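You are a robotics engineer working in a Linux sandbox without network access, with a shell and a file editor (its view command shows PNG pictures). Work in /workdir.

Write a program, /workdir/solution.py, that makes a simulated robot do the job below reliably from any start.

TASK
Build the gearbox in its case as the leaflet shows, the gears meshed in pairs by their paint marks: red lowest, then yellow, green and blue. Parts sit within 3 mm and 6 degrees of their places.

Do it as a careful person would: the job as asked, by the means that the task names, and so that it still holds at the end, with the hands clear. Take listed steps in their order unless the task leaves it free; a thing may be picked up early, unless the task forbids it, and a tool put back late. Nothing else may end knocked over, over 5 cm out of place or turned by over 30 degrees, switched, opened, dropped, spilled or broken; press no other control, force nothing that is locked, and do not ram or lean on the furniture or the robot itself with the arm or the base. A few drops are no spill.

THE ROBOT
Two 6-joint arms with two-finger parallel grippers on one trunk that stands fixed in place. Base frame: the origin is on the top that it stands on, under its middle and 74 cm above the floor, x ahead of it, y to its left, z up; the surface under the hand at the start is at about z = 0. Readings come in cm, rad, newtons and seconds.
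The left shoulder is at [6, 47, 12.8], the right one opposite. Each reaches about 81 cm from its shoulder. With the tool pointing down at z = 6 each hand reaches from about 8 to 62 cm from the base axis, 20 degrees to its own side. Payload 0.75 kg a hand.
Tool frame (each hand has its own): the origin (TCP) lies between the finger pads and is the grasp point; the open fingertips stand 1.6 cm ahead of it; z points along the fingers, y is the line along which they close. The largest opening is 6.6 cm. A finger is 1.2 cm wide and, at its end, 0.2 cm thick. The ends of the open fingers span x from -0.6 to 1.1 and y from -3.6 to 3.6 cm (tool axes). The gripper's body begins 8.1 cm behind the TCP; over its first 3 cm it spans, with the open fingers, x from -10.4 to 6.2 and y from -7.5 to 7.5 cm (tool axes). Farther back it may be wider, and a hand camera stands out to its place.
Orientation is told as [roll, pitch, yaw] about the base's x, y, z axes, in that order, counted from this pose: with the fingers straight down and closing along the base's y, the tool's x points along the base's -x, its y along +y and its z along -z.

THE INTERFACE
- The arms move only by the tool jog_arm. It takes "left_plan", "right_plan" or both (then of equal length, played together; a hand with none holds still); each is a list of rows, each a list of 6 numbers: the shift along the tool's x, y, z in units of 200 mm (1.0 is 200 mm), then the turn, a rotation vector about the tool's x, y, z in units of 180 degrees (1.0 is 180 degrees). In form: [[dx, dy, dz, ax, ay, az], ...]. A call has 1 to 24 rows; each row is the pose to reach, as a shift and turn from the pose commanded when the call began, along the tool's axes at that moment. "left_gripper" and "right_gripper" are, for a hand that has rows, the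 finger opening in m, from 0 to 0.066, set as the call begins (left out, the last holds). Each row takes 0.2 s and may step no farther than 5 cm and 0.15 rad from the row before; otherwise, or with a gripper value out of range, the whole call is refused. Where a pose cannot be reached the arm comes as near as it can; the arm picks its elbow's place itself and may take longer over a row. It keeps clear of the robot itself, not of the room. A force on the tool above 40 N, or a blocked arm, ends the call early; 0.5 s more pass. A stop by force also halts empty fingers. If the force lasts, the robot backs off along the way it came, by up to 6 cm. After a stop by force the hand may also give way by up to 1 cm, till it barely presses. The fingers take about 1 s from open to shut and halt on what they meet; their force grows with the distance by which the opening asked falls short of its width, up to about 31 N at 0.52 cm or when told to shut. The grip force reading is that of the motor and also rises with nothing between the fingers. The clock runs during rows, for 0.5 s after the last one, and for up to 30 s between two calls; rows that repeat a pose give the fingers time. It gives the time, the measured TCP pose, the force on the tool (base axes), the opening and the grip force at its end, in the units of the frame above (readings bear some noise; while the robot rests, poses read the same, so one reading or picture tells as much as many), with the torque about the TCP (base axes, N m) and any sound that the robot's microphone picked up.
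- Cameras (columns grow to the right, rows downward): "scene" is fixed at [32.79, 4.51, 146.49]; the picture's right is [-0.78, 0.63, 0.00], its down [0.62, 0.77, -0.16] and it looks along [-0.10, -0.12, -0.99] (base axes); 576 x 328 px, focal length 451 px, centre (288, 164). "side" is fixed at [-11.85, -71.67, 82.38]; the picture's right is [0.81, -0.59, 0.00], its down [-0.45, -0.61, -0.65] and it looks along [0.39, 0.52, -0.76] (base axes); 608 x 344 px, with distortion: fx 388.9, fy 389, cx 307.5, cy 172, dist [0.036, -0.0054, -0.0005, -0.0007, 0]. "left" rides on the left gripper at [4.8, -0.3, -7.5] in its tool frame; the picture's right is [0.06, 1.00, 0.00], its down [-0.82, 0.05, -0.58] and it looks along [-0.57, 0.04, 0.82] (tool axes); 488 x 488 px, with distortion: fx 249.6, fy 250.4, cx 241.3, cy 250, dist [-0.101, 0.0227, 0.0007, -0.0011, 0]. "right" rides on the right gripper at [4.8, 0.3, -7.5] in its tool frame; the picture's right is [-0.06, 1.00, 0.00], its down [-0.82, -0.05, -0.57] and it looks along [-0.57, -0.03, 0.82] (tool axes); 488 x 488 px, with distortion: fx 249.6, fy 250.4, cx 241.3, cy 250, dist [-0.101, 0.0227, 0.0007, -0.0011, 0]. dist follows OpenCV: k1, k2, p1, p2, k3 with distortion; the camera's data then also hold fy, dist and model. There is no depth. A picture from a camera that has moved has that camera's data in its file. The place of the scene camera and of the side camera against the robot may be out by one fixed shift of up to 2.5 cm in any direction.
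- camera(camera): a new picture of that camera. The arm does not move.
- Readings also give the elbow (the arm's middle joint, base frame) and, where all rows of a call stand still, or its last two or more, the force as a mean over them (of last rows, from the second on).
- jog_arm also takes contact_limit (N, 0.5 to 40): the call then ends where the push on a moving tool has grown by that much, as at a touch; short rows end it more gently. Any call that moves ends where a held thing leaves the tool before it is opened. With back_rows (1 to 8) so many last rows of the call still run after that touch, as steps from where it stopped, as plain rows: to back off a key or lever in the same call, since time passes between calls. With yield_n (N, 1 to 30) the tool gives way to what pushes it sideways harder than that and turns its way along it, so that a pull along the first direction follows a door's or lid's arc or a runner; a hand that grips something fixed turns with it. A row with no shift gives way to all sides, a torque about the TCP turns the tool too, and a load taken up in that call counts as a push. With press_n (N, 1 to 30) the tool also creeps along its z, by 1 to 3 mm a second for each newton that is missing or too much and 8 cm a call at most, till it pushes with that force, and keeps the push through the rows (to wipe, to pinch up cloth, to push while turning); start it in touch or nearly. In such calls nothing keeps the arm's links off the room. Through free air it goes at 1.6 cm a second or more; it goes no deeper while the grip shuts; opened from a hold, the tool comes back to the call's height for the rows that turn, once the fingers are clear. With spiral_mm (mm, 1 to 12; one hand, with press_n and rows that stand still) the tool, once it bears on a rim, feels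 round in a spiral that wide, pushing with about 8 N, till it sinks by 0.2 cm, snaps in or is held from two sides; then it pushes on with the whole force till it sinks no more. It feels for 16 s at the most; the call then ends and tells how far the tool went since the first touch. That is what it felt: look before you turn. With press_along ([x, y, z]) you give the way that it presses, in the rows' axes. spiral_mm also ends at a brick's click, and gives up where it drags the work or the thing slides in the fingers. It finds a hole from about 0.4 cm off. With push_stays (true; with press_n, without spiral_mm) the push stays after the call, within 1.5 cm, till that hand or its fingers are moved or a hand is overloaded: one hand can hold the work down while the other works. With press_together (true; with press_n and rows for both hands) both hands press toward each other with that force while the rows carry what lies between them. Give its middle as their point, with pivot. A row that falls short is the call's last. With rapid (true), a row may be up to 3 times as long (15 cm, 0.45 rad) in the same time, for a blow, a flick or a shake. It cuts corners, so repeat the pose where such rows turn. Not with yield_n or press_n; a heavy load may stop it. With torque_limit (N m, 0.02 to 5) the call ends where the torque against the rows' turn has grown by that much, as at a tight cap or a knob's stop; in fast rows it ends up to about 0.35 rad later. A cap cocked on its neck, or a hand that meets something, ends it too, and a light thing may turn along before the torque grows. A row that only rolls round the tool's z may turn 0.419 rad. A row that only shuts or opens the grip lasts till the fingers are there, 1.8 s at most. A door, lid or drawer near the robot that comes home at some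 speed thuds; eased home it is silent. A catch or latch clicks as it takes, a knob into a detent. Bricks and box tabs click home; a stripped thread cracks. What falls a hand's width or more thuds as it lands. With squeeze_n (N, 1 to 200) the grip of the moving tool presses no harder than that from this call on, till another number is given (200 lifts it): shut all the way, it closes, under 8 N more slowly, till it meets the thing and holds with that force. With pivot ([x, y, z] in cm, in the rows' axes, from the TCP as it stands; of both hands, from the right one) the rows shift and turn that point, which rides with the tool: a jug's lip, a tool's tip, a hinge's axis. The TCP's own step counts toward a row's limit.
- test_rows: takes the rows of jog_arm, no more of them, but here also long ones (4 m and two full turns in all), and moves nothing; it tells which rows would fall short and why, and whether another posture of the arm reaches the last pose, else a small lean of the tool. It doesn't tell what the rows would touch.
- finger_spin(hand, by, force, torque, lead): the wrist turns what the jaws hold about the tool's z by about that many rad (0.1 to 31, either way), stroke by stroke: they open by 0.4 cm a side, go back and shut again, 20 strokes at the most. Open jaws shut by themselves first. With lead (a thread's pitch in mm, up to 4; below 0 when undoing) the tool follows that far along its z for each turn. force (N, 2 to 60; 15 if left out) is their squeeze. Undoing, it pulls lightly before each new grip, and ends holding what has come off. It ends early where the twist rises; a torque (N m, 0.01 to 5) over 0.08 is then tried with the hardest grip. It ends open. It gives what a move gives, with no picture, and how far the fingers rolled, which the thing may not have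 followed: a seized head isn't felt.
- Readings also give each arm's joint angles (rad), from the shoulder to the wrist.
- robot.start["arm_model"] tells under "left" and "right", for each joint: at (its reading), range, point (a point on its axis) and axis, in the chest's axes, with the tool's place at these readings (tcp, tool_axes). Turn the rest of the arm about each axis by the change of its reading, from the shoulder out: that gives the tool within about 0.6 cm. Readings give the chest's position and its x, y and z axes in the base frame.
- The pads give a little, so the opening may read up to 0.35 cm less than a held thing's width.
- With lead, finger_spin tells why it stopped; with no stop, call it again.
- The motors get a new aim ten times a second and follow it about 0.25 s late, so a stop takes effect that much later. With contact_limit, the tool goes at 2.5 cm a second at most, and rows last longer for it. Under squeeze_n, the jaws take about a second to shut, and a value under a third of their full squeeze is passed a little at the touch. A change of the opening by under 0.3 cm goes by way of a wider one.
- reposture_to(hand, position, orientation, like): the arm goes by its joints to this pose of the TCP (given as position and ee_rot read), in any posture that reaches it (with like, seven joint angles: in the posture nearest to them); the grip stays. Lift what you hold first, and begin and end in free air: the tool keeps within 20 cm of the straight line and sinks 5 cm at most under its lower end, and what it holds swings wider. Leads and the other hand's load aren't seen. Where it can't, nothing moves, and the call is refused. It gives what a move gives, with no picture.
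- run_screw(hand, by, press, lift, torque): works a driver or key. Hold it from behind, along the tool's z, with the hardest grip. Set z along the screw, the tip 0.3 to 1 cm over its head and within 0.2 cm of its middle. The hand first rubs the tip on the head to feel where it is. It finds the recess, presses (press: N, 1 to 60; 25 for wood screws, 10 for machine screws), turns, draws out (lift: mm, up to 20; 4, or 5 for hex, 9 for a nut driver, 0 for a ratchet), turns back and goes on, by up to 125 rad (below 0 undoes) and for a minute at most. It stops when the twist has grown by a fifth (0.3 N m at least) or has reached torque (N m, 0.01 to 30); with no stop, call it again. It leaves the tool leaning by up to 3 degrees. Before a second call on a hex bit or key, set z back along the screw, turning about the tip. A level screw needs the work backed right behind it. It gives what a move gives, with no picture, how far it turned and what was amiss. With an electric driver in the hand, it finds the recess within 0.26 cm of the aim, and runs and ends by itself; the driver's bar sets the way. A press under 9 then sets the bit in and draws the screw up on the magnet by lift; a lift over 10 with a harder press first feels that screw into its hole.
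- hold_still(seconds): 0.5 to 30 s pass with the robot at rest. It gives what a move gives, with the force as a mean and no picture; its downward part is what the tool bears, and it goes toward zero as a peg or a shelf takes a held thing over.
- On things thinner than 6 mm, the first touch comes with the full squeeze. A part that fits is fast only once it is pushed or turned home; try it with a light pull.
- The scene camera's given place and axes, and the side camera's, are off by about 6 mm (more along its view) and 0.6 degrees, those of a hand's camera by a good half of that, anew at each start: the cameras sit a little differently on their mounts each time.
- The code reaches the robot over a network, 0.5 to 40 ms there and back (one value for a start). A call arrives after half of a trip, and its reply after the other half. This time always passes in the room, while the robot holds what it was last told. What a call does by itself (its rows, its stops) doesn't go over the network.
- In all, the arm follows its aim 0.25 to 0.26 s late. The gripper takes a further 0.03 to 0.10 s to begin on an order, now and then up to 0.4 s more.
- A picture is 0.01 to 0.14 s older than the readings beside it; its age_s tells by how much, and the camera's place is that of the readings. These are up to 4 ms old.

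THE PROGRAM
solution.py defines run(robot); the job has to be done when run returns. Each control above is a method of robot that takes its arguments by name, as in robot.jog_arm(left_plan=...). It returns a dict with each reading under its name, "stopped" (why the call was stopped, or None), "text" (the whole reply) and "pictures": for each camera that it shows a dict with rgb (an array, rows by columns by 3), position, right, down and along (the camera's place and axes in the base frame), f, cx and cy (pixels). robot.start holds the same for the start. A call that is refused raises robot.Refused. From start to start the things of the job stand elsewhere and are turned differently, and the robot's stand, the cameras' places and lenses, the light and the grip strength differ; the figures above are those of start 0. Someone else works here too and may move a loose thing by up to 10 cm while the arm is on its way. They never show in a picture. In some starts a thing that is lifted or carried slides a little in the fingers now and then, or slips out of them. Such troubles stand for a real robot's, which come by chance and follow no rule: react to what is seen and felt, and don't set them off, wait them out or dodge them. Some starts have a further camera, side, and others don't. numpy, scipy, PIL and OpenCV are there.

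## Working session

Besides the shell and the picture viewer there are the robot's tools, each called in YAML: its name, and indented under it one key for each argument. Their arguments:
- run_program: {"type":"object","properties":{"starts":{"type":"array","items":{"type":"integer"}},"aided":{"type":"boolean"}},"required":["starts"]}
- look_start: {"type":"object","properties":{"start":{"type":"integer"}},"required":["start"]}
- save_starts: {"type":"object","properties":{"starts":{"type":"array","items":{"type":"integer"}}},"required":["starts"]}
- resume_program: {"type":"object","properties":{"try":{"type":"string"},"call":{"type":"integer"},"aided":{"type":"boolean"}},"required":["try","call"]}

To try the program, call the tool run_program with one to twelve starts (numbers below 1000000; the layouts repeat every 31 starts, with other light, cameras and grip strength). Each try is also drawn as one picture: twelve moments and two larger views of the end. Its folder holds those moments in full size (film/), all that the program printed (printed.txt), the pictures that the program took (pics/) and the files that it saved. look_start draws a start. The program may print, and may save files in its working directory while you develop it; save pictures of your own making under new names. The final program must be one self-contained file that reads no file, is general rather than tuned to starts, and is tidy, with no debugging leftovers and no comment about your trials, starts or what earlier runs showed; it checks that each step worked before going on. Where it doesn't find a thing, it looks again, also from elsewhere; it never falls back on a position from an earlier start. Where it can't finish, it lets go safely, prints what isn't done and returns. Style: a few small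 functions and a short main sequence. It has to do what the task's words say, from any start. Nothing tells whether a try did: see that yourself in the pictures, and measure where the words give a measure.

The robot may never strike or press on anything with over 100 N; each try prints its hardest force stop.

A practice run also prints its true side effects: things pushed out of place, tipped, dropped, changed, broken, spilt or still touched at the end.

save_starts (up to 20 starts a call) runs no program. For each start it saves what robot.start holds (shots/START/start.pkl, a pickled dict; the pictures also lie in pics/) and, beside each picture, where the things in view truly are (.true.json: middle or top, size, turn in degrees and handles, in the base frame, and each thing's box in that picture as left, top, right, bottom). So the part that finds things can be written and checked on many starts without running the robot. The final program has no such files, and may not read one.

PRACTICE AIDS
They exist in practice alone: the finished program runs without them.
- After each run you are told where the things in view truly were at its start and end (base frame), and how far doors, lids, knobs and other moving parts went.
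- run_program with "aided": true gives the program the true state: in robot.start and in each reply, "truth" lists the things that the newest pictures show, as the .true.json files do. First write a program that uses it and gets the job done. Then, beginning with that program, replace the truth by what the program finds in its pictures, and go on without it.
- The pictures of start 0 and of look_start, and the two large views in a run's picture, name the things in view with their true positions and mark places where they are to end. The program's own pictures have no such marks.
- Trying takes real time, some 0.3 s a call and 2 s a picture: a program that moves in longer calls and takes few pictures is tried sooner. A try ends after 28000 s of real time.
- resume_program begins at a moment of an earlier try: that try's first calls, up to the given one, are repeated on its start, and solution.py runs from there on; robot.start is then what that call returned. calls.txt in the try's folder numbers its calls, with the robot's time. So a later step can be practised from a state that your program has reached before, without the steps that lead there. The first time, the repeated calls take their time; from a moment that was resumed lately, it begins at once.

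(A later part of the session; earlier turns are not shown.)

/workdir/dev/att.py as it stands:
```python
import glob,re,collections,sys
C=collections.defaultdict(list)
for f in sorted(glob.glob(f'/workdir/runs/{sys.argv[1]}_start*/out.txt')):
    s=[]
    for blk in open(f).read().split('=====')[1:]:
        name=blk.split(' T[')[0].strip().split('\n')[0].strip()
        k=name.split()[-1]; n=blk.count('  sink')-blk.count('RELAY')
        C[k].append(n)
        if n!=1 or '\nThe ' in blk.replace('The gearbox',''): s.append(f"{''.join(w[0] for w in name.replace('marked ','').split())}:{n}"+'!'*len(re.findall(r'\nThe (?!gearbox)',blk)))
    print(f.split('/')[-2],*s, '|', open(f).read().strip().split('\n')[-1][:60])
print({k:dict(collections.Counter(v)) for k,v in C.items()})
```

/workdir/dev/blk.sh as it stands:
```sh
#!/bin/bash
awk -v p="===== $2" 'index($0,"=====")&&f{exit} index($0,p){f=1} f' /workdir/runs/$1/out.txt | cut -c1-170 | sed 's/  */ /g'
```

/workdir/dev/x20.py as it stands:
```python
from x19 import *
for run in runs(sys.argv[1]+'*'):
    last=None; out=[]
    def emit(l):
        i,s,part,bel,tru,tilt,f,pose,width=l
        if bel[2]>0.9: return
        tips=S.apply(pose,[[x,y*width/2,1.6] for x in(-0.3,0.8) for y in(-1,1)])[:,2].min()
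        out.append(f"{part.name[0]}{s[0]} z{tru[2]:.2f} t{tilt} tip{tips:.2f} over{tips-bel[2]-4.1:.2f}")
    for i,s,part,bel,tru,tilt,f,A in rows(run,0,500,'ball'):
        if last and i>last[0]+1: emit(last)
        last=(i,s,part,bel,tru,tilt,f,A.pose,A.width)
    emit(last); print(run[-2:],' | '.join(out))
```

run_program:
  starts: [55,86,67,65,53,54,51,56,58,59,60,47]
  aided: true

```text
start 55: the program ran to its end; ended at 1288 s after 759 calls; force stops 0; side effects: none; picture: runs/030_start55/film.png
truly, at the start (base frame, cm): small ball bearing middle [13.8, 32.9, 0.6], turned -111.0 degrees; input shaft middle [57.3, 20.8, 7.0], turned -75.0 degrees; red marked input gear middle [42.0, 17.2, 0.9], turned 17.0 degrees; yellow marked input gear middle [29.9, 24.1, 0.9], turned -26.0 degrees; green marked input gear middle [42.6, 26.4, 0.9], turned -78.0 degrees; blue marked input gear middle [34.3, 33.8, 0.9], turned -13.0 degrees; small shaft washer middle [42.0, 42.6, 1.5], turned -81.0 degrees; large ball bearing middle [28.8, -10.1, 0.6], turned 125.0 degrees; output shaft middle [53.3, -20.0, 6.4], turned -103.0 degrees; red marked output gear middle [29.3, -37.5, 0.9], turned -114.0 degrees; yellow marked output gear middle [40.0, -26.0, 0.9], turned -68.0 degrees; green marked output gear middle [27.3, -24.4, 0.9], turned -61.0 degrees; blue marked output gear middle [41.0, -17.5, 0.9], turned 21.0 degrees; large shaft washer middle [50.5, -30.1, 1.5], turned -94.0 degrees; selector drum middle [67.2, 29.2, 1.9], turned -106.0 degrees; bearing plate middle [50.2, -49.5, 0.5], turned -128.0 degrees
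truly, at the end (base frame, cm): small ball bearing middle [42.0, 2.2, 4.7], turned 37.0 degrees; input shaft middle [42.0, 2.3, 8.4], turned -119.0 degrees; red marked input gear middle [42.0, 2.2, 6.1], turned 23.0 degrees; yellow marked input gear middle [42.0, 2.3, 7.8], turned -38.0 degrees; green marked input gear middle [42.0, 2.3, 9.5], turned -109.0 degrees; blue marked input gear middle [42.1, 2.3, 11.2], turned -44.0 degrees; small shaft washer middle [42.0, 2.3, 12.1], turned 10.0 degrees; large ball bearing middle [42.0, -2.2, 4.7], turned 156.0 degrees; output shaft middle [42.1, -2.1, 7.8], turned -71.0 degrees; red marked output gear middle [42.1, -2.2, 6.1], turned -70.0 degrees; yellow marked output gear middle [42.1, -2.1, 7.8], turned -42.0 degrees; green marked output gear middle [42.1, -2.1, 9.5], turned -45.0 degrees; blue marked output gear middle [42.1, -2.1, 11.2], turned 41.0 degrees; large shaft washer middle [42.1, -2.1, 12.1], turned -174.0 degrees; selector drum middle [47.6, 0.8, 8.2], turned 83.0 degrees; bearing plate middle [44.8, 0.0, 12.6], turned -90.0 degrees

start 86: the program ran to its end; ended at 1723 s after 1015 calls; force stops 0; side effects: none; picture: runs/030_start86/film.png
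truly, at the start (base frame, cm): small ball bearing middle [13.8, 32.9, 0.6], turned -111.0 degrees; input shaft middle [57.3, 20.8, 7.0], turned -75.0 degrees; red marked input gear middle [42.0, 17.2, 0.9], turned 17.0 degrees; yellow marked input gear middle [29.9, 24.1, 0.9], turned -26.0 degrees; green marked input gear middle [42.6, 26.4, 0.9], turned -78.0 degrees; blue marked input gear middle [34.3, 33.8, 0.9], turned -13.0 degrees; small shaft washer middle [42.0, 42.6, 1.5], turned -81.0 degrees; large ball bearing middle [28.8, -10.1, 0.6], turned 125.0 degrees; output shaft middle [53.3, -20.0, 6.4], turned -103.0 degrees; red marked output gear middle [29.3, -37.5, 0.9], turned -114.0 degrees; yellow marked output gear middle [40.0, -26.0, 0.9], turned -68.0 degrees; green marked output gear middle [27.3, -24.4, 0.9], turned -61.0 degrees; blue marked output gear middle [41.0, -17.5, 0.9], turned 21.0 degrees; large shaft washer middle [50.5, -30.1, 1.5], turned -94.0 degrees; selector drum middle [67.2, 29.2, 1.9], turned -106.0 degrees; bearing plate middle [50.2, -49.5, 0.5], turned -128.0 degrees
truly, at the end (base frame, cm): small ball bearing middle [42.0, 2.2, 4.7], turned 36.0 degrees; input shaft middle [42.0, 2.3, 8.4], turned -103.0 degrees; red marked input gear middle [42.0, 2.2, 6.1], turned 8.0 degrees; yellow marked input gear middle [42.0, 2.3, 7.8], turned -32.0 degrees; green marked input gear middle [42.0, 2.3, 9.5], turned -108.0 degrees; blue marked input gear middle [42.0, 2.3, 11.2], turned -43.0 degrees; small shaft washer middle [42.0, 2.3, 12.1], turned 11.0 degrees; large ball bearing middle [42.0, -2.2, 4.7], turned 154.0 degrees; output shaft middle [42.0, -2.1, 7.8], turned -75.0 degrees; red marked output gear middle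 [42.0, -2.2, 6.1], turned -74.0 degrees; yellow marked output gear middle [42.0, -2.1, 7.8], turned -46.0 degrees; green marked output gear middle [42.0, -2.1, 9.5], turned -46.0 degrees; blue marked output gear middle [42.0, -2.1, 11.2], turned 40.0 degrees; large shaft washer middle [42.0, -2.1, 12.1], turned -171.0 degrees; selector drum middle [47.6, 0.8, 8.2], turned -71.0 degrees; bearing plate middle [44.7, 0.0, 12.6], turned -90.0 degrees

start 67: the program ran to its end; ended at 1181 s after 705 calls; force stops 0; side effects: none; picture: runs/030_start67/film.png
truly, at the start (base frame, cm): small ball bearing middle [19.2, 36.9, 0.6], turned 98.0 degrees; input shaft middle [45.3, 26.4, 7.0], turned -72.0 degrees; red marked input gear middle [44.7, 16.3, 0.9], turned 37.0 degrees; yellow marked input gear middle [26.4, 13.4, 0.9], turned 137.0 degrees; green marked input gear middle [24.9, 24.9, 0.9], turned -117.0 degrees; blue marked input gear middle [9.6, 22.9, 0.9], turned -90.0 degrees; small shaft washer middle [38.0, 36.6, 1.5], turned -110.0 degrees; large ball bearing middle [19.7, -30.7, 0.6], turned 88.0 degrees; output shaft middle [48.8, -20.0, 6.4], turned -110.0 degrees; red marked output gear middle [18.2, -22.6, 0.9], turned -92.0 degrees; yellow marked output gear middle [30.5, -19.0, 0.9], turned -137.0 degrees; green marked output gear middle [21.9, 3.8, 0.9], turned -165.0 degrees; blue marked output gear middle [45.5, -3.1, 0.9], turned -89.0 degrees; large shaft washer middle [33.2, -33.8, 1.5], turned -102.0 degrees; selector drum middle [49.4, 46.8, 1.9], turned -6.0 degrees; bearing plate middle [48.0, -32.9, 0.5], turned -153.0 degrees
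truly, at the end (base frame, cm): small ball bearing middle [37.0, 7.2, 4.7], turned 48.0 degrees; input shaft middle [37.0, 7.2, 8.4], turned -102.0 degrees; red marked input gear middle [37.0, 7.2, 6.1], turned 85.0 degrees; yellow marked input gear middle [37.0, 7.3, 7.8], turned 72.0 degrees; green marked input gear middle [36.9, 7.2, 9.5], turned -122.0 degrees; blue marked input gear middle [36.9, 7.2, 11.2], turned -64.0 degrees; small shaft washer middle [37.0, 7.2, 12.1], turned -180.0 degrees; large ball bearing middle [37.0, 2.8, 4.7], turned 109.0 degrees; output shaft middle [37.0, 2.8, 7.8], turned -80.0 degrees; red marked output gear middle [37.0, 2.8, 6.1], turned -93.0 degrees; yellow marked output gear middle [37.0, 2.8, 7.8], turned -126.0 degrees; green marked output gear middle [37.0, 2.8, 9.5], turned -114.0 degrees; blue marked output gear middle [37.0, 2.8, 11.2], turned -122.0 degrees; large shaft washer middle [37.0, 2.9, 12.1], turned -180.0 degrees; selector drum middle [42.6, 5.8, 8.2], turned 162.0 degrees; bearing plate middle [39.7, 5.0, 12.6], turned -90.0 degrees

start 65: the program ran to its end; ended at 1225 s after 732 calls; force stops 0; side effects: none; picture: runs/030_start65/film.png
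truly, at the start (base frame, cm): small ball bearing middle [25.3, 11.9, 0.6], turned 147.0 degrees; input shaft middle [52.2, 21.1, 7.0], turned -79.0 degrees; red marked input gear middle [39.6, 27.4, 0.9], turned -135.0 degrees; yellow marked input gear middle [15.9, 14.4, 0.9], turned -110.0 degrees; green marked input gear middle [29.2, 34.6, 0.9], turned 1.0 degrees; blue marked input gear middle [22.0, 36.1, 0.9], turned -75.0 degrees; small shaft washer middle [38.1, 36.4, 1.5], turned -104.0 degrees; large ball bearing middle [45.1, -18.2, 0.6], turned 18.0 degrees; output shaft middle [54.7, -10.1, 6.4], turned -87.0 degrees; red marked output gear middle [17.2, -25.0, 0.9], turned 51.0 degrees; yellow marked output gear middle [33.6, -22.9, 0.9], turned -59.0 degrees; green marked output gear middle [22.5, -2.6, 0.9], turned -140.0 degrees; blue marked output gear middle [37.3, -10.7, 0.9], turned -22.0 degrees; large shaft washer middle [42.1, -25.7, 1.5], turned -90.0 degrees; selector drum middle [65.4, 49.6, 5.1], turned -77.0 degrees; bearing plate middle [68.9, -22.9, 0.5], turned 111.0 degrees
truly, at the end (base frame, cm): small ball bearing middle [42.0, 12.2, 4.7], turned 113.0 degrees; input shaft middle [42.0, 12.3, 8.4], turned -133.0 degrees; red marked input gear middle [42.0, 12.3, 6.1], turned -156.0 degrees; yellow marked input gear middle [42.0, 12.3, 7.8], turned -89.0 degrees; green marked input gear middle [42.0, 12.3, 9.5], turned -47.0 degrees; blue marked input gear middle [42.0, 12.3, 11.2], turned -103.0 degrees; large ball bearing middle [42.0, 7.8, 4.7], turned 30.0 degrees; output shaft middle [42.0, 7.8, 7.8], turned -64.0 degrees; red marked output gear middle [42.0, 7.8, 6.1], turned -21.0 degrees; yellow marked output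 gear middle [42.0, 7.8, 7.8], turned 23.0 degrees; green marked output gear middle [42.0, 7.9, 9.5], turned -160.0 degrees; blue marked output gear middle [42.0, 7.9, 11.2], turned -52.0 degrees; large shaft washer middle [42.0, 7.9, 12.1], turned 169.0 degrees; selector drum middle [47.6, 10.8, 8.2], turned -52.0 degrees; bearing plate middle [44.7, 10.0, 12.6], turned -90.0 degrees; washer rest middle [38.1, 36.4, 0.7], turned -104.0 degrees

start 53: the program ran to its end; ended at 1139 s after 674 calls; force stops 0; side effects: none; picture: runs/030_start53/film.png
truly, at the start (base frame, cm): small ball bearing middle [29.7, 24.3, 0.6], turned 53.0 degrees; input shaft middle [53.0, 10.9, 7.0], turned -71.0 degrees; red marked input gear middle [43.2, 19.0, 0.9], turned 130.0 degrees; yellow marked input gear middle [29.3, 13.6, 0.9], turned 105.0 degrees; green marked input gear middle [38.3, 31.5, 0.9], turned 97.0 degrees; blue marked input gear middle [14.5, 14.0, 0.9], turned 170.0 degrees; small shaft washer middle [45.9, 40.7, 1.5], turned -67.0 degrees; large ball bearing middle [33.6, -22.9, 0.6], turned -152.0 degrees; output shaft middle [53.3, -15.8, 6.4], turned -94.0 degrees; red marked output gear middle [17.1, -18.6, 0.9], turned 84.0 degrees; yellow marked output gear middle [49.3, -27.2, 0.9], turned -156.0 degrees; green marked output gear middle [31.2, -2.0, 0.9], turned 48.0 degrees; blue marked output gear middle [41.4, -15.8, 0.9], turned -115.0 degrees; large shaft washer middle [43.7, -41.2, 1.5], turned -105.0 degrees; selector drum middle [32.9, 48.6, 5.1], turned 36.0 degrees; bearing plate middle [55.4, -37.1, 0.5], turned 96.0 degrees
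truly, at the end (base frame, cm): small ball bearing middle [42.0, 2.2, 4.7], turned 30.0 degrees; input shaft middle [42.0, 2.2, 8.4], turned -90.0 degrees; red marked input gear middle [42.0, 2.2, 6.1], turned 125.0 degrees; yellow marked input gear middle [42.0, 2.3, 7.8], turned 103.0 degrees; green marked input gear middle [42.0, 2.2, 9.5], turned 74.0 degrees; blue marked input gear middle [42.0, 2.2, 11.2], turned -158.0 degrees; small shaft washer middle [42.0, 2.2, 12.1], turned 10.0 degrees; output shaft middle [42.0, -2.2, 7.8], turned -76.0 degrees; red marked output gear middle [42.0, -2.2, 6.1], turned 76.0 degrees; yellow marked output gear middle [42.0, -2.2, 7.8], turned -121.0 degrees; green marked output gear middle [42.0, -2.2, 9.5], turned 131.0 degrees; blue marked output gear middle [42.0, -2.2, 11.2], turned -113.0 degrees; large shaft washer middle [42.0, -2.2, 12.1], turned 180.0 degrees; selector drum middle [47.6, 0.8, 8.2], turned 4.0 degrees; bearing plate middle [44.7, -0.1, 12.6], turned -90.0 degrees; washer rest middle [43.7, -41.2, 0.7], turned -105.0 degrees

start 54: the program ran to its end; ended at 1109 s after 679 calls; force stops 0; side effects: none; picture: runs/030_start54/film.png
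truly, at the start (base frame, cm): small ball bearing middle [17.0, 29.4, 0.6], turned 92.0 degrees; input shaft middle [53.6, 21.9, 7.0], turned -68.0 degrees; red marked input gear middle [41.4, 12.6, 0.9], turned -164.0 degrees; yellow marked input gear middle [31.0, 24.0, 0.9], turned 107.0 degrees; green marked input gear middle [41.7, 30.5, 0.9], turned -66.0 degrees; blue marked input gear middle [39.4, 22.9, 0.9], turned -176.0 degrees; small shaft washer middle [33.6, 38.5, 1.5], turned -122.0 degrees; large ball bearing middle [27.6, -11.2, 0.6], turned -178.0 degrees; output shaft middle [49.8, -17.9, 6.4], turned -93.0 degrees; red marked output gear middle [20.3, -34.6, 0.9], turned 165.0 degrees; yellow marked output gear middle [28.7, -29.5, 0.9], turned -96.0 degrees; green marked output gear middle [42.6, -26.7, 0.9], turned -86.0 degrees; blue marked output gear middle [35.2, -17.2, 0.9], turned 105.0 degrees; large shaft washer middle [44.6, -41.9, 1.5], turned -118.0 degrees; selector drum middle [61.2, 29.3, 5.1], turned -90.0 degrees; bearing plate middle [56.8, -34.7, 0.5], turned 136.0 degrees
truly, at the end (base frame, cm): small ball bearing middle [42.0, 2.2, 4.7], turned 93.0 degrees; input shaft middle [42.0, 2.2, 8.4], turned -105.0 degrees; red marked input gear middle [42.0, 2.2, 6.1], turned -149.0 degrees; yellow marked input gear middle [42.0, 2.2, 7.8], turned 103.0 degrees; green marked input gear middle [42.0, 2.2, 9.5], turned -86.0 degrees; blue marked input gear middle [42.0, 2.2, 11.2], turned 157.0 degrees; small shaft washer middle [42.0, 2.2, 12.1], turned 9.0 degrees; large ball bearing middle [42.0, -2.2, 4.7], turned -150.0 degrees; output shaft middle [42.0, -2.2, 7.8], turned -80.0 degrees; red marked output gear middle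 [42.0, -2.2, 6.1], turned 67.0 degrees; yellow marked output gear middle [42.0, -2.2, 7.8], turned -77.0 degrees; green marked output gear middle [42.0, -2.2, 9.5], turned -53.0 degrees; blue marked output gear middle [42.0, -2.2, 11.2], turned 116.0 degrees; large shaft washer middle [42.0, -2.2, 12.1], turned 180.0 degrees; selector drum middle [47.6, 0.8, 8.2], turned -104.0 degrees; bearing plate middle [44.7, 0.0, 12.6], turned -90.0 degrees

start 51: the program ran to its end; ended at 1259 s after 763 calls; force stops 0; side effects: none; picture: runs/030_start51/film.png
truly, at the start (base frame, cm): small ball bearing middle [69.9, 27.9, 0.6], turned 67.0 degrees; input shaft middle [50.9, 15.3, 7.0], turned -91.0 degrees; red marked input gear middle [34.9, 15.1, 0.9], turned -82.0 degrees; yellow marked input gear middle [23.2, 12.6, 0.9], turned -55.0 degrees; green marked input gear middle [42.5, 30.2, 0.9], turned -108.0 degrees; blue marked input gear middle [32.1, 25.9, 0.9], turned 90.0 degrees; small shaft washer middle [42.2, 43.1, 1.5], turned -110.0 degrees; large ball bearing middle [50.5, -22.5, 0.6], turned -99.0 degrees; output shaft middle [50.2, -14.3, 6.4], turned -112.0 degrees; red marked output gear middle [16.1, -20.7, 0.9], turned -120.0 degrees; yellow marked output gear middle [48.6, -30.6, 0.9], turned 79.0 degrees; green marked output gear middle [31.6, -12.2, 0.9], turned -31.0 degrees; blue marked output gear middle [36.8, -21.4, 0.9], turned 12.0 degrees; large shaft washer middle [33.1, -36.7, 1.5], turned -85.0 degrees; selector drum middle [59.5, 26.0, 5.1], turned 7.0 degrees; bearing plate middle [57.1, -40.7, 0.5], turned -92.0 degrees
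truly, at the end (base frame, cm): small ball bearing middle [42.0, 2.2, 4.7], turned -7.0 degrees; input shaft middle [42.0, 2.2, 8.4], turned -131.0 degrees; red marked input gear middle [42.0, 2.2, 6.1], turned -79.0 degrees; yellow marked input gear middle [42.0, 2.2, 7.8], turned -35.0 degrees; green marked input gear middle [42.0, 2.2, 9.5], turned -162.0 degrees; blue marked input gear middle [42.0, 2.2, 11.2], turned 66.0 degrees; small shaft washer middle [42.0, 2.1, 12.1], turned -2.0 degrees; large ball bearing middle [42.0, -2.2, 4.7], turned -83.0 degrees; output shaft middle [42.0, -2.2, 7.8], turned -95.0 degrees; red marked output gear middle [42.0, -2.2, 6.1], turned -141.0 degrees; yellow marked output gear middle [42.0, -2.2, 7.8], turned 129.0 degrees; green marked output gear middle [42.0, -2.2, 9.5], turned 8.0 degrees; blue marked output gear middle [42.0, -2.2, 11.2], turned 28.0 degrees; large shaft washer middle [42.0, -2.2, 12.1], turned 176.0 degrees; selector drum middle [47.6, 0.8, 8.2], turned -4.0 degrees; bearing plate middle [44.7, -0.1, 12.6], turned -90.0 degrees

start 56: the program ran to its end; ended at 1411 s after 1072 calls; force stops 0; side effects: none; picture: runs/030_start56/film.png
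truly, at the start (base frame, cm): small ball bearing middle [17.1, 4.5, 0.6], turned 126.0 degrees; input shaft middle [54.1, 16.1, 7.0], turned -65.0 degrees; red marked input gear middle [39.9, 16.2, 0.9], turned 117.0 degrees; yellow marked input gear middle [31.8, 9.8, 0.9], turned 178.0 degrees; green marked input gear middle [40.4, 24.3, 0.9], turned -104.0 degrees; blue marked input gear middle [32.8, 26.8, 0.9], turned -174.0 degrees; small shaft washer middle [29.3, 38.8, 1.5], turned -87.0 degrees; large ball bearing middle [51.2, -48.0, 0.6], turned 88.0 degrees; output shaft middle [50.9, -12.8, 6.4], turned -101.0 degrees; red marked output gear middle [40.8, -26.6, 0.9], turned 90.0 degrees; yellow marked output gear middle [52.6, -34.6, 0.9], turned 45.0 degrees; green marked output gear middle [22.9, -3.9, 0.9], turned -127.0 degrees; blue marked output gear middle [40.6, -16.5, 0.9], turned -77.0 degrees; large shaft washer middle [28.8, -27.4, 1.5], turned -52.0 degrees; selector drum middle [40.2, 46.4, 5.1], turned 167.0 degrees; bearing plate middle [15.0, -13.6, 0.5], turned 81.0 degrees
truly, at the end (base frame, cm): small ball bearing middle [42.0, 2.2, 4.7], turned 139.0 degrees; input shaft middle [42.0, 2.1, 8.4], turned -92.0 degrees; red marked input gear middle [42.0, 2.1, 6.1], turned 52.0 degrees; yellow marked input gear middle [42.0, 2.1, 7.8], turned 111.0 degrees; green marked input gear middle [50.3, 0.7, 4.6], turned -35.0 degrees; blue marked input gear middle [32.8, 26.8, 0.9], turned -174.0 degrees; small shaft washer middle [29.3, 38.8, 1.5], turned -87.0 degrees; large ball bearing middle [42.0, -2.2, 4.7], turned 138.0 degrees; output shaft middle [42.0, -2.3, 7.8], turned -95.0 degrees; red marked output gear middle [42.0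, -2.2, 6.1], turned 117.0 degrees; yellow marked output gear middle [42.0, -2.3, 7.8], turned 89.0 degrees; green marked output gear middle [42.1, 1.9, 9.5], turned -99.0 degrees; blue marked output gear middle [40.6, -16.5, 0.9], turned -77.0 degrees; large shaft washer middle [28.8, -27.4, 1.5], turned -52.0 degrees; selector drum middle [40.2, 46.4, 5.1], turned 167.0 degrees; bearing plate middle [15.0, -13.6, 0.5], turned 81.0 degrees

start 58: the program ran to its end; ended at 1014 s after 740 calls; force stops 0; side effects: none; picture: runs/030_start58/film.png
truly, at the start (base frame, cm): small ball bearing middle [15.5, -4.5, 0.6], turned 97.0 degrees; input shaft middle [41.9, 7.8, 7.0], turned -101.0 degrees; red marked input gear middle [30.5, 0.1, 0.9], turned 19.0 degrees; yellow marked input gear middle [26.2, 7.2, 0.9], turned -64.0 degrees; green marked input gear middle [32.9, 14.8, 0.9], turned -106.0 degrees; blue marked input gear middle [24.1, 16.5, 0.9], turned 121.0 degrees; small shaft washer middle [25.8, 26.5, 1.5], turned -81.0 degrees; large ball bearing middle [25.5, -44.4, 0.6], turned 144.0 degrees; output shaft middle [44.2, -27.5, 6.4], turned -95.0 degrees; red marked output gear middle [10.7, -30.7, 0.9], turned -150.0 degrees; yellow marked output gear middle [34.6, -39.2, 0.9], turned -104.0 degrees; green marked output gear middle [20.6, -19.1, 0.9], turned -145.0 degrees; blue marked output gear middle [46.3, -16.8, 0.9], turned -95.0 degrees; large shaft washer middle [38.3, -56.3, 1.5], turned -75.0 degrees; selector drum middle [39.9, -5.2, 5.1], turned 126.0 degrees; bearing plate middle [57.6, -48.2, 0.5], turned -44.0 degrees
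truly, at the end (base frame, cm): small ball bearing middle [32.0, -12.8, 4.7], turned 60.0 degrees; input shaft middle [17.9, -2.8, 6.6], turned -132.0 degrees; red marked input gear middle [30.5, 0.1, 0.9], turned 19.0 degrees; yellow marked input gear middle [26.2, 7.2, 0.9], turned -64.0 degrees; green marked input gear middle [32.9, 14.8, 0.9], turned -106.0 degrees; blue marked input gear middle [24.1, 16.5, 0.9], turned 121.0 degrees; small shaft washer middle [25.8, 26.5, 1.5], turned -81.0 degrees; large ball bearing middle [32.0, -17.2, 4.7], turned 150.0 degrees; output shaft middle [32.0, -17.2, 7.8], turned -81.0 degrees; red marked output gear middle [10.7, -30.7, 0.9], turned -150.0 degrees; yellow marked output gear middle [34.6, -39.2, 0.9], turned -104.0 degrees; green marked output gear middle [20.6, -19.1, 0.9], turned -145.0 degrees; blue marked output gear middle [46.3, -16.8, 0.9], turned -95.0 degrees; large shaft washer middle [38.3, -56.3, 1.5], turned -75.0 degrees; selector drum middle [39.9, -5.2, 5.1], turned 126.0 degrees; bearing plate middle [57.6, -48.2, 0.5], turned -44.0 degrees

start 59: the program ran to its end; ended at 335 s after 234 calls; force stops 0; side effects: none; picture: runs/030_start59/film.png
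truly, at the start (base frame, cm): small ball bearing middle [11.2, 18.1, 0.6], turned 47.0 degrees; input shaft middle [41.9, -3.6, 7.0], turned -58.0 degrees; red marked input gear middle [31.6, 4.5, 0.9], turned -170.0 degrees; yellow marked input gear middle [16.6, -6.7, 0.9], turned 74.0 degrees; green marked input gear middle [22.3, 14.1, 0.9], turned -84.0 degrees; blue marked input gear middle [9.5, 6.0, 0.9], turned -8.0 degrees; small shaft washer middle [34.5, 16.2, 1.5], turned -87.0 degrees; large ball bearing middle [42.9, -56.3, 0.6], turned -107.0 degrees; output shaft middle [44.2, -29.7, 6.4], turned -57.0 degrees; red marked output gear middle [25.2, -36.2, 0.9], turned -9.0 degrees; yellow marked output gear middle [41.1, -46.2, 0.9], turned -169.0 degrees; green marked output gear middle [21.3, -25.2, 0.9], turned 106.0 degrees; blue marked output gear middle [31.8, -28.3, 0.9], turned 165.0 degrees; large shaft washer middle [22.5, -47.7, 1.5], turned -86.0 degrees; selector drum middle [24.5, 31.6, 5.1], turned 92.0 degrees; bearing plate middle [55.0, -51.3, 0.5], turned -149.0 degrees
truly, at the end (base frame, cm): small ball bearing middle [32.0, -12.8, 4.7], turned 51.0 degrees; input shaft middle [41.9, -3.6, 7.0], turned -58.0 degrees; red marked input gear middle [31.6, 4.5, 0.9], turned -170.0 degrees; yellow marked input gear middle [16.6, -6.7, 0.9], turned 74.0 degrees; green marked input gear middle [22.3, 14.1, 0.9], turned -84.0 degrees; blue marked input gear middle [9.5, 6.0, 0.9], turned -8.0 degrees; small shaft washer middle [34.5, 16.2, 1.5], turned -87.0 degrees; large ball bearing middle [43.6, -57.2, 0.6], turned -105.0 degrees; output shaft middle [44.2, -29.7, 6.4], turned -57.0 degrees; red marked output gear middle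 [25.2, -36.2, 0.9], turned -9.0 degrees; yellow marked output gear middle [41.1, -46.2, 0.9], turned -169.0 degrees; green marked output gear middle [21.3, -25.2, 0.9], turned 106.0 degrees; blue marked output gear middle [31.8, -28.3, 0.9], turned 165.0 degrees; large shaft washer middle [22.5, -47.7, 1.5], turned -86.0 degrees; selector drum middle [24.5, 31.6, 5.1], turned 92.0 degrees; bearing plate middle [55.0, -51.3, 0.5], turned -149.0 degrees

start 60: the program ran to its end; ended at 1246 s after 760 calls; force stops 0; side effects: gb plate is still touched; picture: runs/030_start60/film.png
truly, at the start (base frame, cm): small ball bearing middle [55.3, 30.4, 0.6], turned -85.0 degrees; input shaft middle [50.3, 0.3, 7.0], turned -67.0 degrees; red marked input gear middle [38.6, 8.2, 0.9], turned -24.0 degrees; yellow marked input gear middle [22.4, -3.6, 0.9], turned -13.0 degrees; green marked input gear middle [27.4, 12.2, 0.9], turned 5.0 degrees; blue marked input gear middle [13.5, -0.5, 0.9], turned 75.0 degrees; small shaft washer middle [36.9, 32.6, 1.5], turned -125.0 degrees; large ball bearing middle [49.1, -38.3, 0.6], turned -64.0 degrees; output shaft middle [51.0, -27.5, 6.4], turned -92.0 degrees; red marked output gear middle [24.6, -38.4, 0.9], turned 65.0 degrees; yellow marked output gear middle [36.5, -40.8, 0.9], turned 163.0 degrees; green marked output gear middle [34.6, -27.8, 0.9], turned -85.0 degrees; blue marked output gear middle [50.9, -17.5, 0.9], turned 165.0 degrees; large shaft washer middle [25.9, -51.1, 1.5], turned -67.0 degrees; selector drum middle [22.4, 22.2, 5.1], turned -144.0 degrees; bearing plate middle [57.7, -49.4, 0.5], turned -127.0 degrees
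truly, at the end (base frame, cm): small ball bearing middle [37.0, -7.8, 4.7], turned -133.0 degrees; input shaft middle [37.0, -7.8, 8.4], turned -69.0 degrees; red marked input gear middle [37.0, -7.8, 6.1], turned -18.0 degrees; yellow marked input gear middle [37.0, -7.8, 7.8], turned -61.0 degrees; green marked input gear middle [37.0, -7.8, 9.5], turned 21.0 degrees; blue marked input gear middle [37.0, -7.7, 11.2], turned 43.0 degrees; small shaft washer middle [37.0, -7.8, 12.1], turned 1.0 degrees; large ball bearing middle [37.0, -12.2, 4.7], turned -45.0 degrees; output shaft middle [37.1, -12.2, 7.8], turned -73.0 degrees; red marked output gear middle [37.0, -12.2, 6.1], turned 95.0 degrees; yellow marked output gear middle [37.1, -12.2, 7.8], turned -154.0 degrees; green marked output gear middle [37.1, -12.1, 9.5], turned -60.0 degrees; blue marked output gear middle [37.1, -12.1, 11.2], turned 118.0 degrees; large shaft washer middle [37.2, -12.1, 12.1], turned 0.0 degrees; selector drum middle [42.6, -9.2, 8.2], turned -99.0 degrees; bearing plate middle [15.9, -24.1, 15.6], turned -61.0 degrees

start 47: the program ran to its end; ended at 1160 s after 696 calls; force stops 0; side effects: none; picture: runs/030_start47/film.png
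truly, at the start (base frame, cm): small ball bearing middle [34.7, 28.0, 0.6], turned -174.0 degrees; input shaft middle [51.3, 12.3, 7.0], turned -79.0 degrees; red marked input gear middle [31.5, 12.9, 0.9], turned -100.0 degrees; yellow marked input gear middle [17.1, 11.3, 0.9], turned -48.0 degrees; green marked input gear middle [36.8, 21.0, 0.9], turned 82.0 degrees; blue marked input gear middle [21.2, 27.0, 0.9], turned 59.0 degrees; small shaft washer middle [48.2, 42.2, 1.5], turned -93.0 degrees; large ball bearing middle [35.0, -36.4, 0.6], turned -49.0 degrees; output shaft middle [53.8, -19.9, 6.4], turned -68.0 degrees; red marked output gear middle [15.9, -20.1, 0.9], turned -58.0 degrees; yellow marked output gear middle [42.0, -27.7, 0.9], turned -145.0 degrees; green marked output gear middle [25.2, -12.2, 0.9], turned 99.0 degrees; blue marked output gear middle [42.4, -18.9, 0.9], turned 30.0 degrees; large shaft washer middle [48.0, -41.7, 1.5], turned -77.0 degrees; selector drum middle [66.7, 27.5, 5.1], turned 59.0 degrees; bearing plate middle [59.4, -34.2, 0.5], turned 104.0 degrees
truly, at the end (base frame, cm): small ball bearing middle [42.0, 2.2, 4.7], turned 157.0 degrees; input shaft middle [42.0, 2.2, 8.4], turned -101.0 degrees; red marked input gear middle [42.0, 2.2, 6.1], turned -169.0 degrees; yellow marked input gear middle [42.0, 2.2, 7.8], turned -27.0 degrees; green marked input gear middle [42.0, 2.2, 9.5], turned 60.0 degrees; blue marked input gear middle [42.0, 2.2, 11.2], turned 67.0 degrees; small shaft washer middle [42.0, 2.2, 12.1], turned 9.0 degrees; large ball bearing middle [42.0, -2.2, 4.7], turned -7.0 degrees; output shaft middle [42.0, -2.2, 7.8], turned -53.0 degrees; red marked output gear middle [42.0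, -2.2, 6.1], turned -64.0 degrees; yellow marked output gear middle [42.0, -2.2, 7.8], turned -108.0 degrees; green marked output gear middle [42.0, -2.2, 9.5], turned 96.0 degrees; blue marked output gear middle [42.0, -2.2, 11.2], turned 65.0 degrees; large shaft washer middle [42.1, -2.2, 12.1], turned 171.0 degrees; selector drum middle [47.6, 0.8, 8.2], turned 11.0 degrees; bearing plate middle [44.7, -0.1, 12.6], turned -90.0 degrees
```

```bash
cd /workdir/dev; cp -r src /tmp/src_030; python3 att.py 030; grep -H "^The \|^Stopped" ../runs/030_*/out.txt | grep -v "gearbox is built" | cut -c9-150
```

```text
030_start47 | The gearbox is built.
030_start51 is:4! rog:1! | The gearbox is built.
030_start53 | The gearbox is built.
030_start54 rog:1! | The gearbox is built.
030_start55 | The gearbox is built.
030_start56 lbb:1! rig:1! gig:1!! gog:0 | Stopped, as the green marked output gear could not be fitted
030_start58 lbb:1! is:3!! | Stopped, as the input shaft could not be fitted. Not built i
030_start59 sbb:2 lbb:0!!! | The large ball bearing: it is not in the fingers as it shoul
030_start60 lbb:2! bp:1!!! | The bearing plate: it cannot be put there as it is held.
030_start65 sbb:1! | The gearbox is built.
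030_start67 bp:1! | The gearbox is built.
030_start86 sd:12!! | The gearbox is built.
{'bearing': {1: 21, 2: 2, 0: 1}, 'shaft': {1: 20, 4: 1, 3: 1}, 'gear': {1: 77, 0: 1}, 'washer': {1: 18}, 'drum': {1: 8, 12: 1}, 'plate': {1: 9}}
030_start51/out.txt:The input shaft: the left hand does not reach.
030_start51/out.txt:The red marked output gear: it is no longer where it was.
030_start54/out.txt:The red marked output gear: it is no longer where it was.
030_start56/out.txt:The large ball bearing: it is no longer where it was.
030_start56/out.txt:The red marked input gear: the left arm was stopped (stopped in row 10 (left hand): the held thing left the tool; the comm
030_start56/out.txt:The green marked input gear: the left arm was stopped (stopped in row 8 (left hand): the held thing left the tool; the com
030_start56/out.txt:The green marked input gear: the left arm was stopped (stopped in row 4 (left hand): the held thing left the tool; the com
030_start56/out.txt:Stopped, as the green marked output gear could not be fitted. Not built in: green marked output gear, blue marked output g
030_start58/out.txt:The large ball bearing: the right arm was stopped (stopped in row 11 (right hand): the held thing left the tool; the comma
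030_start58/out.txt:The input shaft: it cannot be put there as it is held.
030_start58/out.txt:The input shaft: it is no longer where it was.
030_start58/out.txt:Stopped, as the input shaft could not be fitted. Not built in: input shaft, red marked input gear, red marked output gear,
030_start59/out.txt:The large ball bearing: it is not in the fingers as it should be.
030_start59/out.txt:The large ball bearing: it is not in the fingers as it should be.
030_start59/out.txt:The large ball bearing: it is not in the fingers as it should be.
030_start60/out.txt:The large ball bearing: the right arm was stopped (stopped in row 8 (right hand): the held thing left the tool; the comman
030_start60/out.txt:The bearing plate: it cannot be put there as it is held.
030_start60/out.txt:The bearing plate: it cannot be put there as it is held.
030_start60/out.txt:The bearing plate: it cannot be put there as it is held.
030_start65/out.txt:The small ball bearing: it is no longer where it was.
030_start67/out.txt:The bearing plate: it is no longer where it was.
030_start86/out.txt:The selector drum: it does not go home.
030_start86/out.txt:The selector drum: it is no longer where it was.
```

```bash
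cd /workdir/dev; ./blk.sh 030_start59 "large ball" | head -24; python3 x20.py 030 2>&1 | cut -c1-200; echo; ./blk.sh 030_start60 "bearing plate" | head -32
```

```text
[159 252s] ===== large ball bearing T[42.9, -56.3, 0.6] tilt 0 z[0.0, 1.1]
[159 252s] plan right lean -0.1 roll -0.8 cost 1.0 home
 see hover 0.96 [-0.2 -0.04 0.04] 
[166 265s] settle 2 [ 0.03 -0.08 0.06] T[42.9, -56.3, 0.6] tilt 0 z[0.0, 1.1]
 see hover 0.92 [-0.06 -0.01 0.04] 
[169 268s] settle 1 [0.07 0.06 0.03] T[42.9, -56.3, 0.6] tilt 0 z[0.0, 1.1]
 see hover 0.91 [ 0.03 0. -0.05] 
[171 270s] closed 0.0 T[43.1, -56.5, 0.6] tilt 0 z[0.0, 1.1]
The large ball bearing: it is not in the fingers as it should be.
[173 272s] closed 0.0 T[43.1, -56.5, 0.6] tilt 0 z[0.0, 1.1]
[192 289s] find lbb at [ 42.9 -55.88 0. ] 6 0.94 [ 43.63 -56.26 -0.13] [0. 0. 1.] T[43.1, -56.5, 0.6] tilt 0 z[0.0, 1.1]
[192 289s] plan right lean -0.1 roll -0.8 cost 1.0 home
 see hover 0.95 [-0.15 0. 0.18] 
[197 297s] settle 1 [-0.02 -0.03 -0.03] T[43.1, -56.5, 0.6] tilt 0 z[0.0, 1.1]
 see hover 0.91 [-0.05 -0.02 0.03] 
[200 300s] settle 1 [0. 0.01 0.05] T[43.1, -56.5, 0.6] tilt 0 z[0.0, 1.1]
 see hover 0.92 [-0.04 0.03 -0.05] 
[202 301s] closed 0.0 T[43.2, -56.5, 0.6] tilt 0 z[0.0, 1.1]
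The large ball bearing: it is not in the fingers as it should be.
[204 304s] closed 0.0 T[43.1, -56.5, 0.6] tilt 0 z[0.0, 1.1]
[223 321s] find lbb at [ 42.94 -56.05 0. ] 6 0.95 [ 43.65 -56.25 -0.14] [0. 0. 1.] T[43.1, -56.5, 0.6] tilt 0 z[0.0, 1.1]
[223 321s] plan right lean -0.1 roll -0.8 cost 1.0 home
 see hover 0.95 [-0.16 -0.01 0.19] 
[228 329s] settle 1 [ 0. 0.03 -0.07] T[43.1, -56.5, 0.6] tilt 0 z[0.0, 1.1]
47 sl z0.05 t0 tip4.74 over0.74 | lr z0.25 t7 tip4.87 over0.58 | lr z0.25 t7 tip4.82 over0.48
51 sl z0.25 t9 tip4.94 over0.71 | sl z0.15 t5 tip4.83 over0.63 | lr z0.25 t7 tip4.94 over0.67 | lr z0.15 t4 tip4.79 over0.60
53 sl z0.05 t0 tip4.75 over0.72 | lr z0.35 t10 tip4.95 over0.63 | lr z0.15 t5 tip4.73 over0.49
54 sl z0.05 t0 tip4.79 over0.74 | lr z0.25 t9 tip5.05 over0.73 | lr z0.15 t4 tip4.80 over0.61
55 sl z0.05 t1 tip4.79 over0.67 | lr z0.05 t1 tip4.75 over0.65
56 sl z0.25 t7 tip5.01 over0.70 | sl z0.05 t0 tip4.57 over0.66 | lr z0.25 t9 tip4.93 over0.63 | lr z0.15 t5 tip4.77 over0.50
58 sr z0.05 t2 tip4.93 over0.71 | lr z0.05 t0 tip4.86 over0.71
59 sr z0.35 t13 tip5.06 over0.71 | sr z0.35 t14 tip5.00 over0.51 | sr z0.05 t0 tip4.66 over0.60
60 sl z0.05 t1 tip4.72 over0.71 | lr z0.55 t18 tip5.20 over0.66 | lr z0.45 t11 tip4.86 over0.55 | lr z0.35 t12 tip4.76 over0.19 | lr z0.05 t1 tip4.42 over0.23
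65 sl z0.05 t1 tip4.72 over0.63 | lr z0.05 t0 tip4.78 over0.74
67 sl z0.05 t0 tip4.79 over0.70 | lr z0.35 t9 tip5.16 over0.83 | lr z0.05 t1 tip4.84 over0.75
86 sl z0.05 t0 tip4.72 over0.63 | lr z0.25 t8 tip5.06 over0.72 | lr z0.05 t2 tip4.81 over0.67

[716 1173s] ===== bearing plate T[57.7, -49.4, 0.5] tilt 0 z[0.0, 0.9]
[716 1173s] plan right lean -0.2 roll 0.9 cost 1.6 home
 see hover 0.91 [-0.12 -0.12 0.22] [ 0. 0. -0.]
[722 1186s] settle 2 [-0.08 0.19 0.05] T[57.7, -49.4, 0.5] tilt 0 z[0.0, 0.9]
 see hover 0.86 [ 0.02 -0.02 -0.03] [ 0. 0. -0.]
[725 1189s] settle 1 [-0.1 -0.05 0.03] T[57.7, -49.4, 0.5] tilt 0 z[0.0, 0.9]
 see hover 0.82 [-0.03 0. -0.02] [0. 0. 0.]
[727 1190s] closed 2.8 T[57.7, -49.4, 0.5] tilt 0 z[0.0, 0.9]
 see hover 0.52 [-0.87 -0.19 1.09] [0. 0. 0.05]
 see hover 0.74 [ 0.07 -0.14 -1.06] [ 0.08 -0.28 0.03]
 see hover 0.78 [ 0.12 -0.09 -1.25] [-0.05 -0.35 0.02]
The bearing plate: it cannot be put there as it is held.
[730 1194s] closed 2.8 T[57.4, -49.7, 1.9] tilt 20 z[-0.1, 4.0]
[736 1210s] settle 2 [0.16 0. 0.05] T[16.2, -24.3, 1.1] tilt 7 z[0.0, 2.3]
[744 1226s] sink [1.94 1.58 1.33 1.14 0.92 0.73 0.73] T[16.1, -24.0, 0.6] tilt 1 z[0.0, 1.1]
[746 1228s] plan right lean -0.1 roll 0.8 cost 1.6 home
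 see hover 0.87 [0.12 0.07 0.26] [0. 0. 0.08]
[751 1234s] settle 1 [-0.02 0.01 0.04] T[16.0, -23.9, 0.5] tilt 0 z[0.0, 0.9]
 see hover 0.83 [-0. 0.01 -0.03] [0. 0. 0.]
[754 1238s] settle 1 [0.09 0.03 0.09] T[16.0, -23.9, 0.5] tilt 0 z[0.0, 0.9]
 see hover 0.81 [ 0.02 -0.03 -0.01] [ 0. 0. -0.]
[756 1239s] closed 2.8 T[16.0, -23.9, 0.5] tilt 0 z[0.0, 0.9]
 see hover 0.5 [-0.7 0.37 0.89] [-0. -0. -0.05]
 see hover 0.56 [-0.4 -0.41 -0.77] [-0.11 -0.46 -0.24]
 see hover 0.56 [-0.39 -0.41 -0.66] [-0.09 -0.49 -0.23]
The bearing plate: it cannot be put there as it is held.
[759 1243s] closed 2.8 T[16.2, -24.0, 2.9] tilt 24 z[0.6, 5.1]
The bearing plate: it cannot be put there as it is held.
```

```bash
cd /workdir/dev; ./blk.sh 030_start58 "input shaft" | head -44; echo;  ./blk.sh 030_start51 "input shaft" | head -36
```

```text
[232 346s] ===== input shaft T[41.9, 7.8, 7.0] tilt 0 z[0.4, 13.6]
[232 346s] plan left lean -0.6 roll 0.1 cost 0.8 home
 see hover 0.83 [-0.04 0.01 0. ] 
[239 359s] settle 2 [ 0.06 -0.02 0.1 ] T[41.9, 7.8, 7.0] tilt 0 z[0.4, 13.6]
 see hover 0.86 [-0.01 -0.04 0. ] 
[242 362s] settle 1 [-0.04 -0.01 -0.01] T[41.9, 7.8, 7.0] tilt 0 z[0.4, 13.6]
 see hover 0.8 [-0.13 0.01 0. ] 
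[244 364s] closed 1.42 T[41.8, 7.7, 7.0] tilt 0 z[0.4, 13.6]
 see hover 0.83 [ 0. -0. 0.03] 
 see fit 0.91 [-0. 0.03 -0.12] 
 see plumb 0.81 [ 0. -0.04 -0.09] [-0.02 -0.03 -0. ]
[254 378s] settle 3 [ 0.02 0.05 -0.34] T[32.3, -13.1, 12.4] tilt 1 z[5.8, 19.1]
[261 391s] sink [4.08 3.65 3.65 3.64 3.51 3.51] T[32.5, -13.2, 11.8] tilt 2 z[5.2, 18.4]
 see fit 0.68 [ 0. -0.01 -0.03] 
 see fit 0.73 [-0. 0.06 0.03] 
 see plumb 0.76 [0. 0.01 0.01] [-0. -0.04 -0. ]
[270 399s] settle 2 [-0.05 0.02 -0.17] T[32.0, -12.9, 12.6] tilt 2 z[6.0, 19.2]
[371 614s] sink [4.93 4.13 5.32 4.91 5.2 5.36 4.76 4.86 4.2 4.59 4.57 3.73 4.37 4.59 3.74 4.22 3.61 4.59 4.38 4.68 4.35 4.64 4.43 4.8 4.7 4.06 4.45 4.05 4.29 4.41 3
 3.93 4.05 3.49 4.24 4.02 4.21 4.32 3.58 3.84 3.52 3.79 3.93 3.84 3.5 3.94 3.41 3.96 3.96 3.56 4.18 4.16 3.78 3.88 3.88 3.85 3.53 3.76 3.99 3.57 3.71 3.98 3.51 3.81 3.75
 4.21 3.39 4.46 3.95 4.21 3.68 4.02 3.94 4.04 3.49 3.95 3.77 4.11 4.04 3.77 4.1 4.08 3.76 3.96 3.89 3.89 3.86] T[32.0, -13.0, 11.9] tilt 3 z[5.3, 18.6]
 see fit 0.76 [ 0.01 -0.03 -0.47] 
The input shaft: it cannot be put there as it is held.
[374 615s] closed 1.42 T[32.0, -13.0, 14.1] tilt 4 z[7.4, 20.7]
[379 625s] settle 2 [0.02 0. 0.38] T[17.6, -2.6, 8.0] tilt 2 z[1.4, 14.7]
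[385 636s] sink [2.11 1.65 1.34 1.08 1.08] T[17.7, -2.6, 6.6] tilt 2 z[0.0, 13.3]
[387 639s] plan right lean -0.0 roll -0.3 cost 0.1 home
 see hover 0.81 [ 0.01 -0.78 0. ] 
[393 652s] settle 1 [0.14 0.16 0. ] T[17.9, -2.8, 6.6] tilt 0 z[0.0, 13.2]
 see hover 0.63 [0.06 0.03 0. ] 
[397 658s] settle 2 [ 0.08 0.02 -0.03] T[17.9, -2.8, 6.6] tilt 0 z[0.0, 13.2]
 see hover 0.43 [ 0.01 -0.65 0. ] 
The input shaft: it is no longer where it was.
[418 677s] find is at [18.43 -2.29 0. ] 6 0.42 [41.8 16.69 0.4 ] [0. 0. 1.] T[17.9, -2.8, 6.6] tilt 0 z[0.0, 13.2]
[436 691s] find is at [ 33.1 -15.22 4. ] 6 0.53 [ 43.67 -27.85 0.4 ] [0. 0. 1.] T[17.9, -2.8, 6.6] tilt 0 z[0.0, 13.2]
[515 798s] find is at [57.5 58.75 2. ] 6 0.00 T[17.9, -2.8, 6.6] tilt 0 z[0.0, 13.2]
[533 812s] find is at [23.75 58.75 2. ] 6 0.00 T[17.9, -2.8, 6.6] tilt 0 z[0.0, 13.2]
[551 826s] find is at [32. 54.25 2. ] 6 0.00 T[17.9, -2.8, 6.6] tilt 0 z[0.0, 13.2]
[570 842s] find is at [ 44. -11. 2.] 6 0.49 [41.89 8.11 0.4 ] [0. 0. 1.] T[17.9, -2.8, 6.6] tilt 0 z[0.0, 13.2]
[570 842s] stock; off: [('is', None)]
[588 854s] find is at [ 41.77 -13.16 0. ] 6 0.50 [ 43.62 -28.11 0.4 ] [0. 0. 1.] T[17.9, -2.8, 6.6] tilt 0 z[0.0, 13.2]
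[606 867s] find is at [ 33.1 -15.22 4. ] 6 0.45 [41.8 7.76 0.4 ] [0. 0. 1.] T[17.9, -2.8, 6.6] tilt 0 z[0.0, 13.2]
[684 968s] find is at [ 43.25 -18.5 2. ] 6 0.54 [ 43.97 -28.03 0.4 ] [0. 0. 1.] T[17.9, -2.8, 6.6] tilt 0 z[0.0, 13.2]
[702 982s] find is at [ 34.25 -26.75 2. ] 6 0.56 [ 43.5 -27.93 0.4 ] [0. 0. 1.] T[17.9, -2.8, 6.6] tilt 0 z[0.0, 13.2]
[721 998s] find is at [21.5 60.25 2. ] 6 0.00 T[17.9, -2.8, 6.6] tilt 0 z[0.0, 13.2]

[213 343s] ===== input shaft T[50.9, 15.3, 7.0] tilt 0 z[0.4, 13.6]
[213 343s] plan left lean -0.3 roll 0.2 cost 0.2 home
 see hover 0.89 [0.08 0.01 0. ] 
[219 355s] settle 1 [ 0.04 -0.01 0.13] T[50.9, 15.3, 7.0] tilt 0 z[0.4, 13.6]
 see hover 0.87 [ 0.02 -0.01 0. ] 
[222 358s] settle 1 [-0.06 -0.01 0.07] T[50.9, 15.3, 7.0] tilt 0 z[0.4, 13.6]
 see hover 0.85 [-0.01 -0.03 0. ] 
[224 360s] closed 1.4 T[50.9, 15.3, 7.0] tilt 0 z[0.4, 13.6]
 see hover 0.92 [-0. -0.04 -0.04] 
 see fit 0.72 [ 0. -0.07 0.02] 
 see plumb 0.78 [0. 0.04 0.04] [ 0. -0.02 0. ]
[234 373s] settle 3 [ 0.01 0.08 -0.14] T[42.1, 2.3, 12.7] tilt 0 z[6.1, 19.3]
[249 404s] sink [4.5 4.46 3.87 3.64 3.74 3.78 3.46 3.61 3.65 3.43 3.56 3.51 3.41 3.4 ] T[42.2, 1.9, 11.8] tilt 6 z[5.1, 18.5]
 see fit 0.71 [ 0. -0.01 -0.16] 
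 see fit 0.64 [ 0. 0.07 -0.03] 
 see plumb 0.73 [ 0. -0.01 0.15] [-0.01 -0.09 -0. ]
[257 410s] settle 1 [-0.04 -0.07 0.26] T[42.0, 2.2, 13.2] tilt 0 z[6.6, 19.8]
[268 433s] sink [4.89 4.22 4.3 3.24 3.71 3.49 3.36 3.35 3.34 3.35] T[42.1, 2.2, 11.8] tilt 4 z[5.1, 18.4]
 see fit 0.74 [ 0. -0.03 -0.07] 
 see fit 0.7 [-0. 0.03 -0.06] 
 see plumb 0.73 [ 0. -0.02 0.1 ] [ 0. -0.04 -0. ]
The input shaft: the left hand does not reach.
[275 437s] closed 1.43 T[42.0, 2.4, 15.2] tilt 3 z[8.6, 21.9]
[280 447s] settle 2 [0.06 0.07 0.15] T[24.2, 24.6, 8.0] tilt 1 z[1.3, 14.6]
[286 458s] sink [2.04 1.68 1.32 0.97 0.91] T[24.2, 24.6, 6.6] tilt 0 z[0.0, 13.2]
[288 461s] plan left lean -0.3 roll 0.2 cost 0.3 home
 see hover 0.84 [-0.03 0.08 0. ] 
[293 467s] settle 1 [ 0.06 -0.12 0.22] T[24.2, 24.6, 6.6] tilt 0 z[0.0, 13.2]
 see hover 0.86 [-0.03 -0.01 0. ] 
[296 470s] settle 1 [-0.01 -0.01 0.01] T[24.2, 24.6, 6.6] tilt 0 z[0.0, 13.2]
 see hover 0.73 [ 0.03 -0. 0. ] 
[298 472s] closed 1.43 T[24.2, 24.6, 6.6] tilt 0 z[0.0, 13.2]
 see hover 0.74 [ 0. -0.04 0.03] 
 see fit 0.76 [-0. -0.02 -0.02] 
 see plumb 0.77 [ 0. -0.01 -0.01] [ 0. 0. -0.]
[308 486s] settle 3 [ 0.07 -0.02 0.15] T[42.2, 2.1, 13.0] tilt 2 z[6.4, 19.7]
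```

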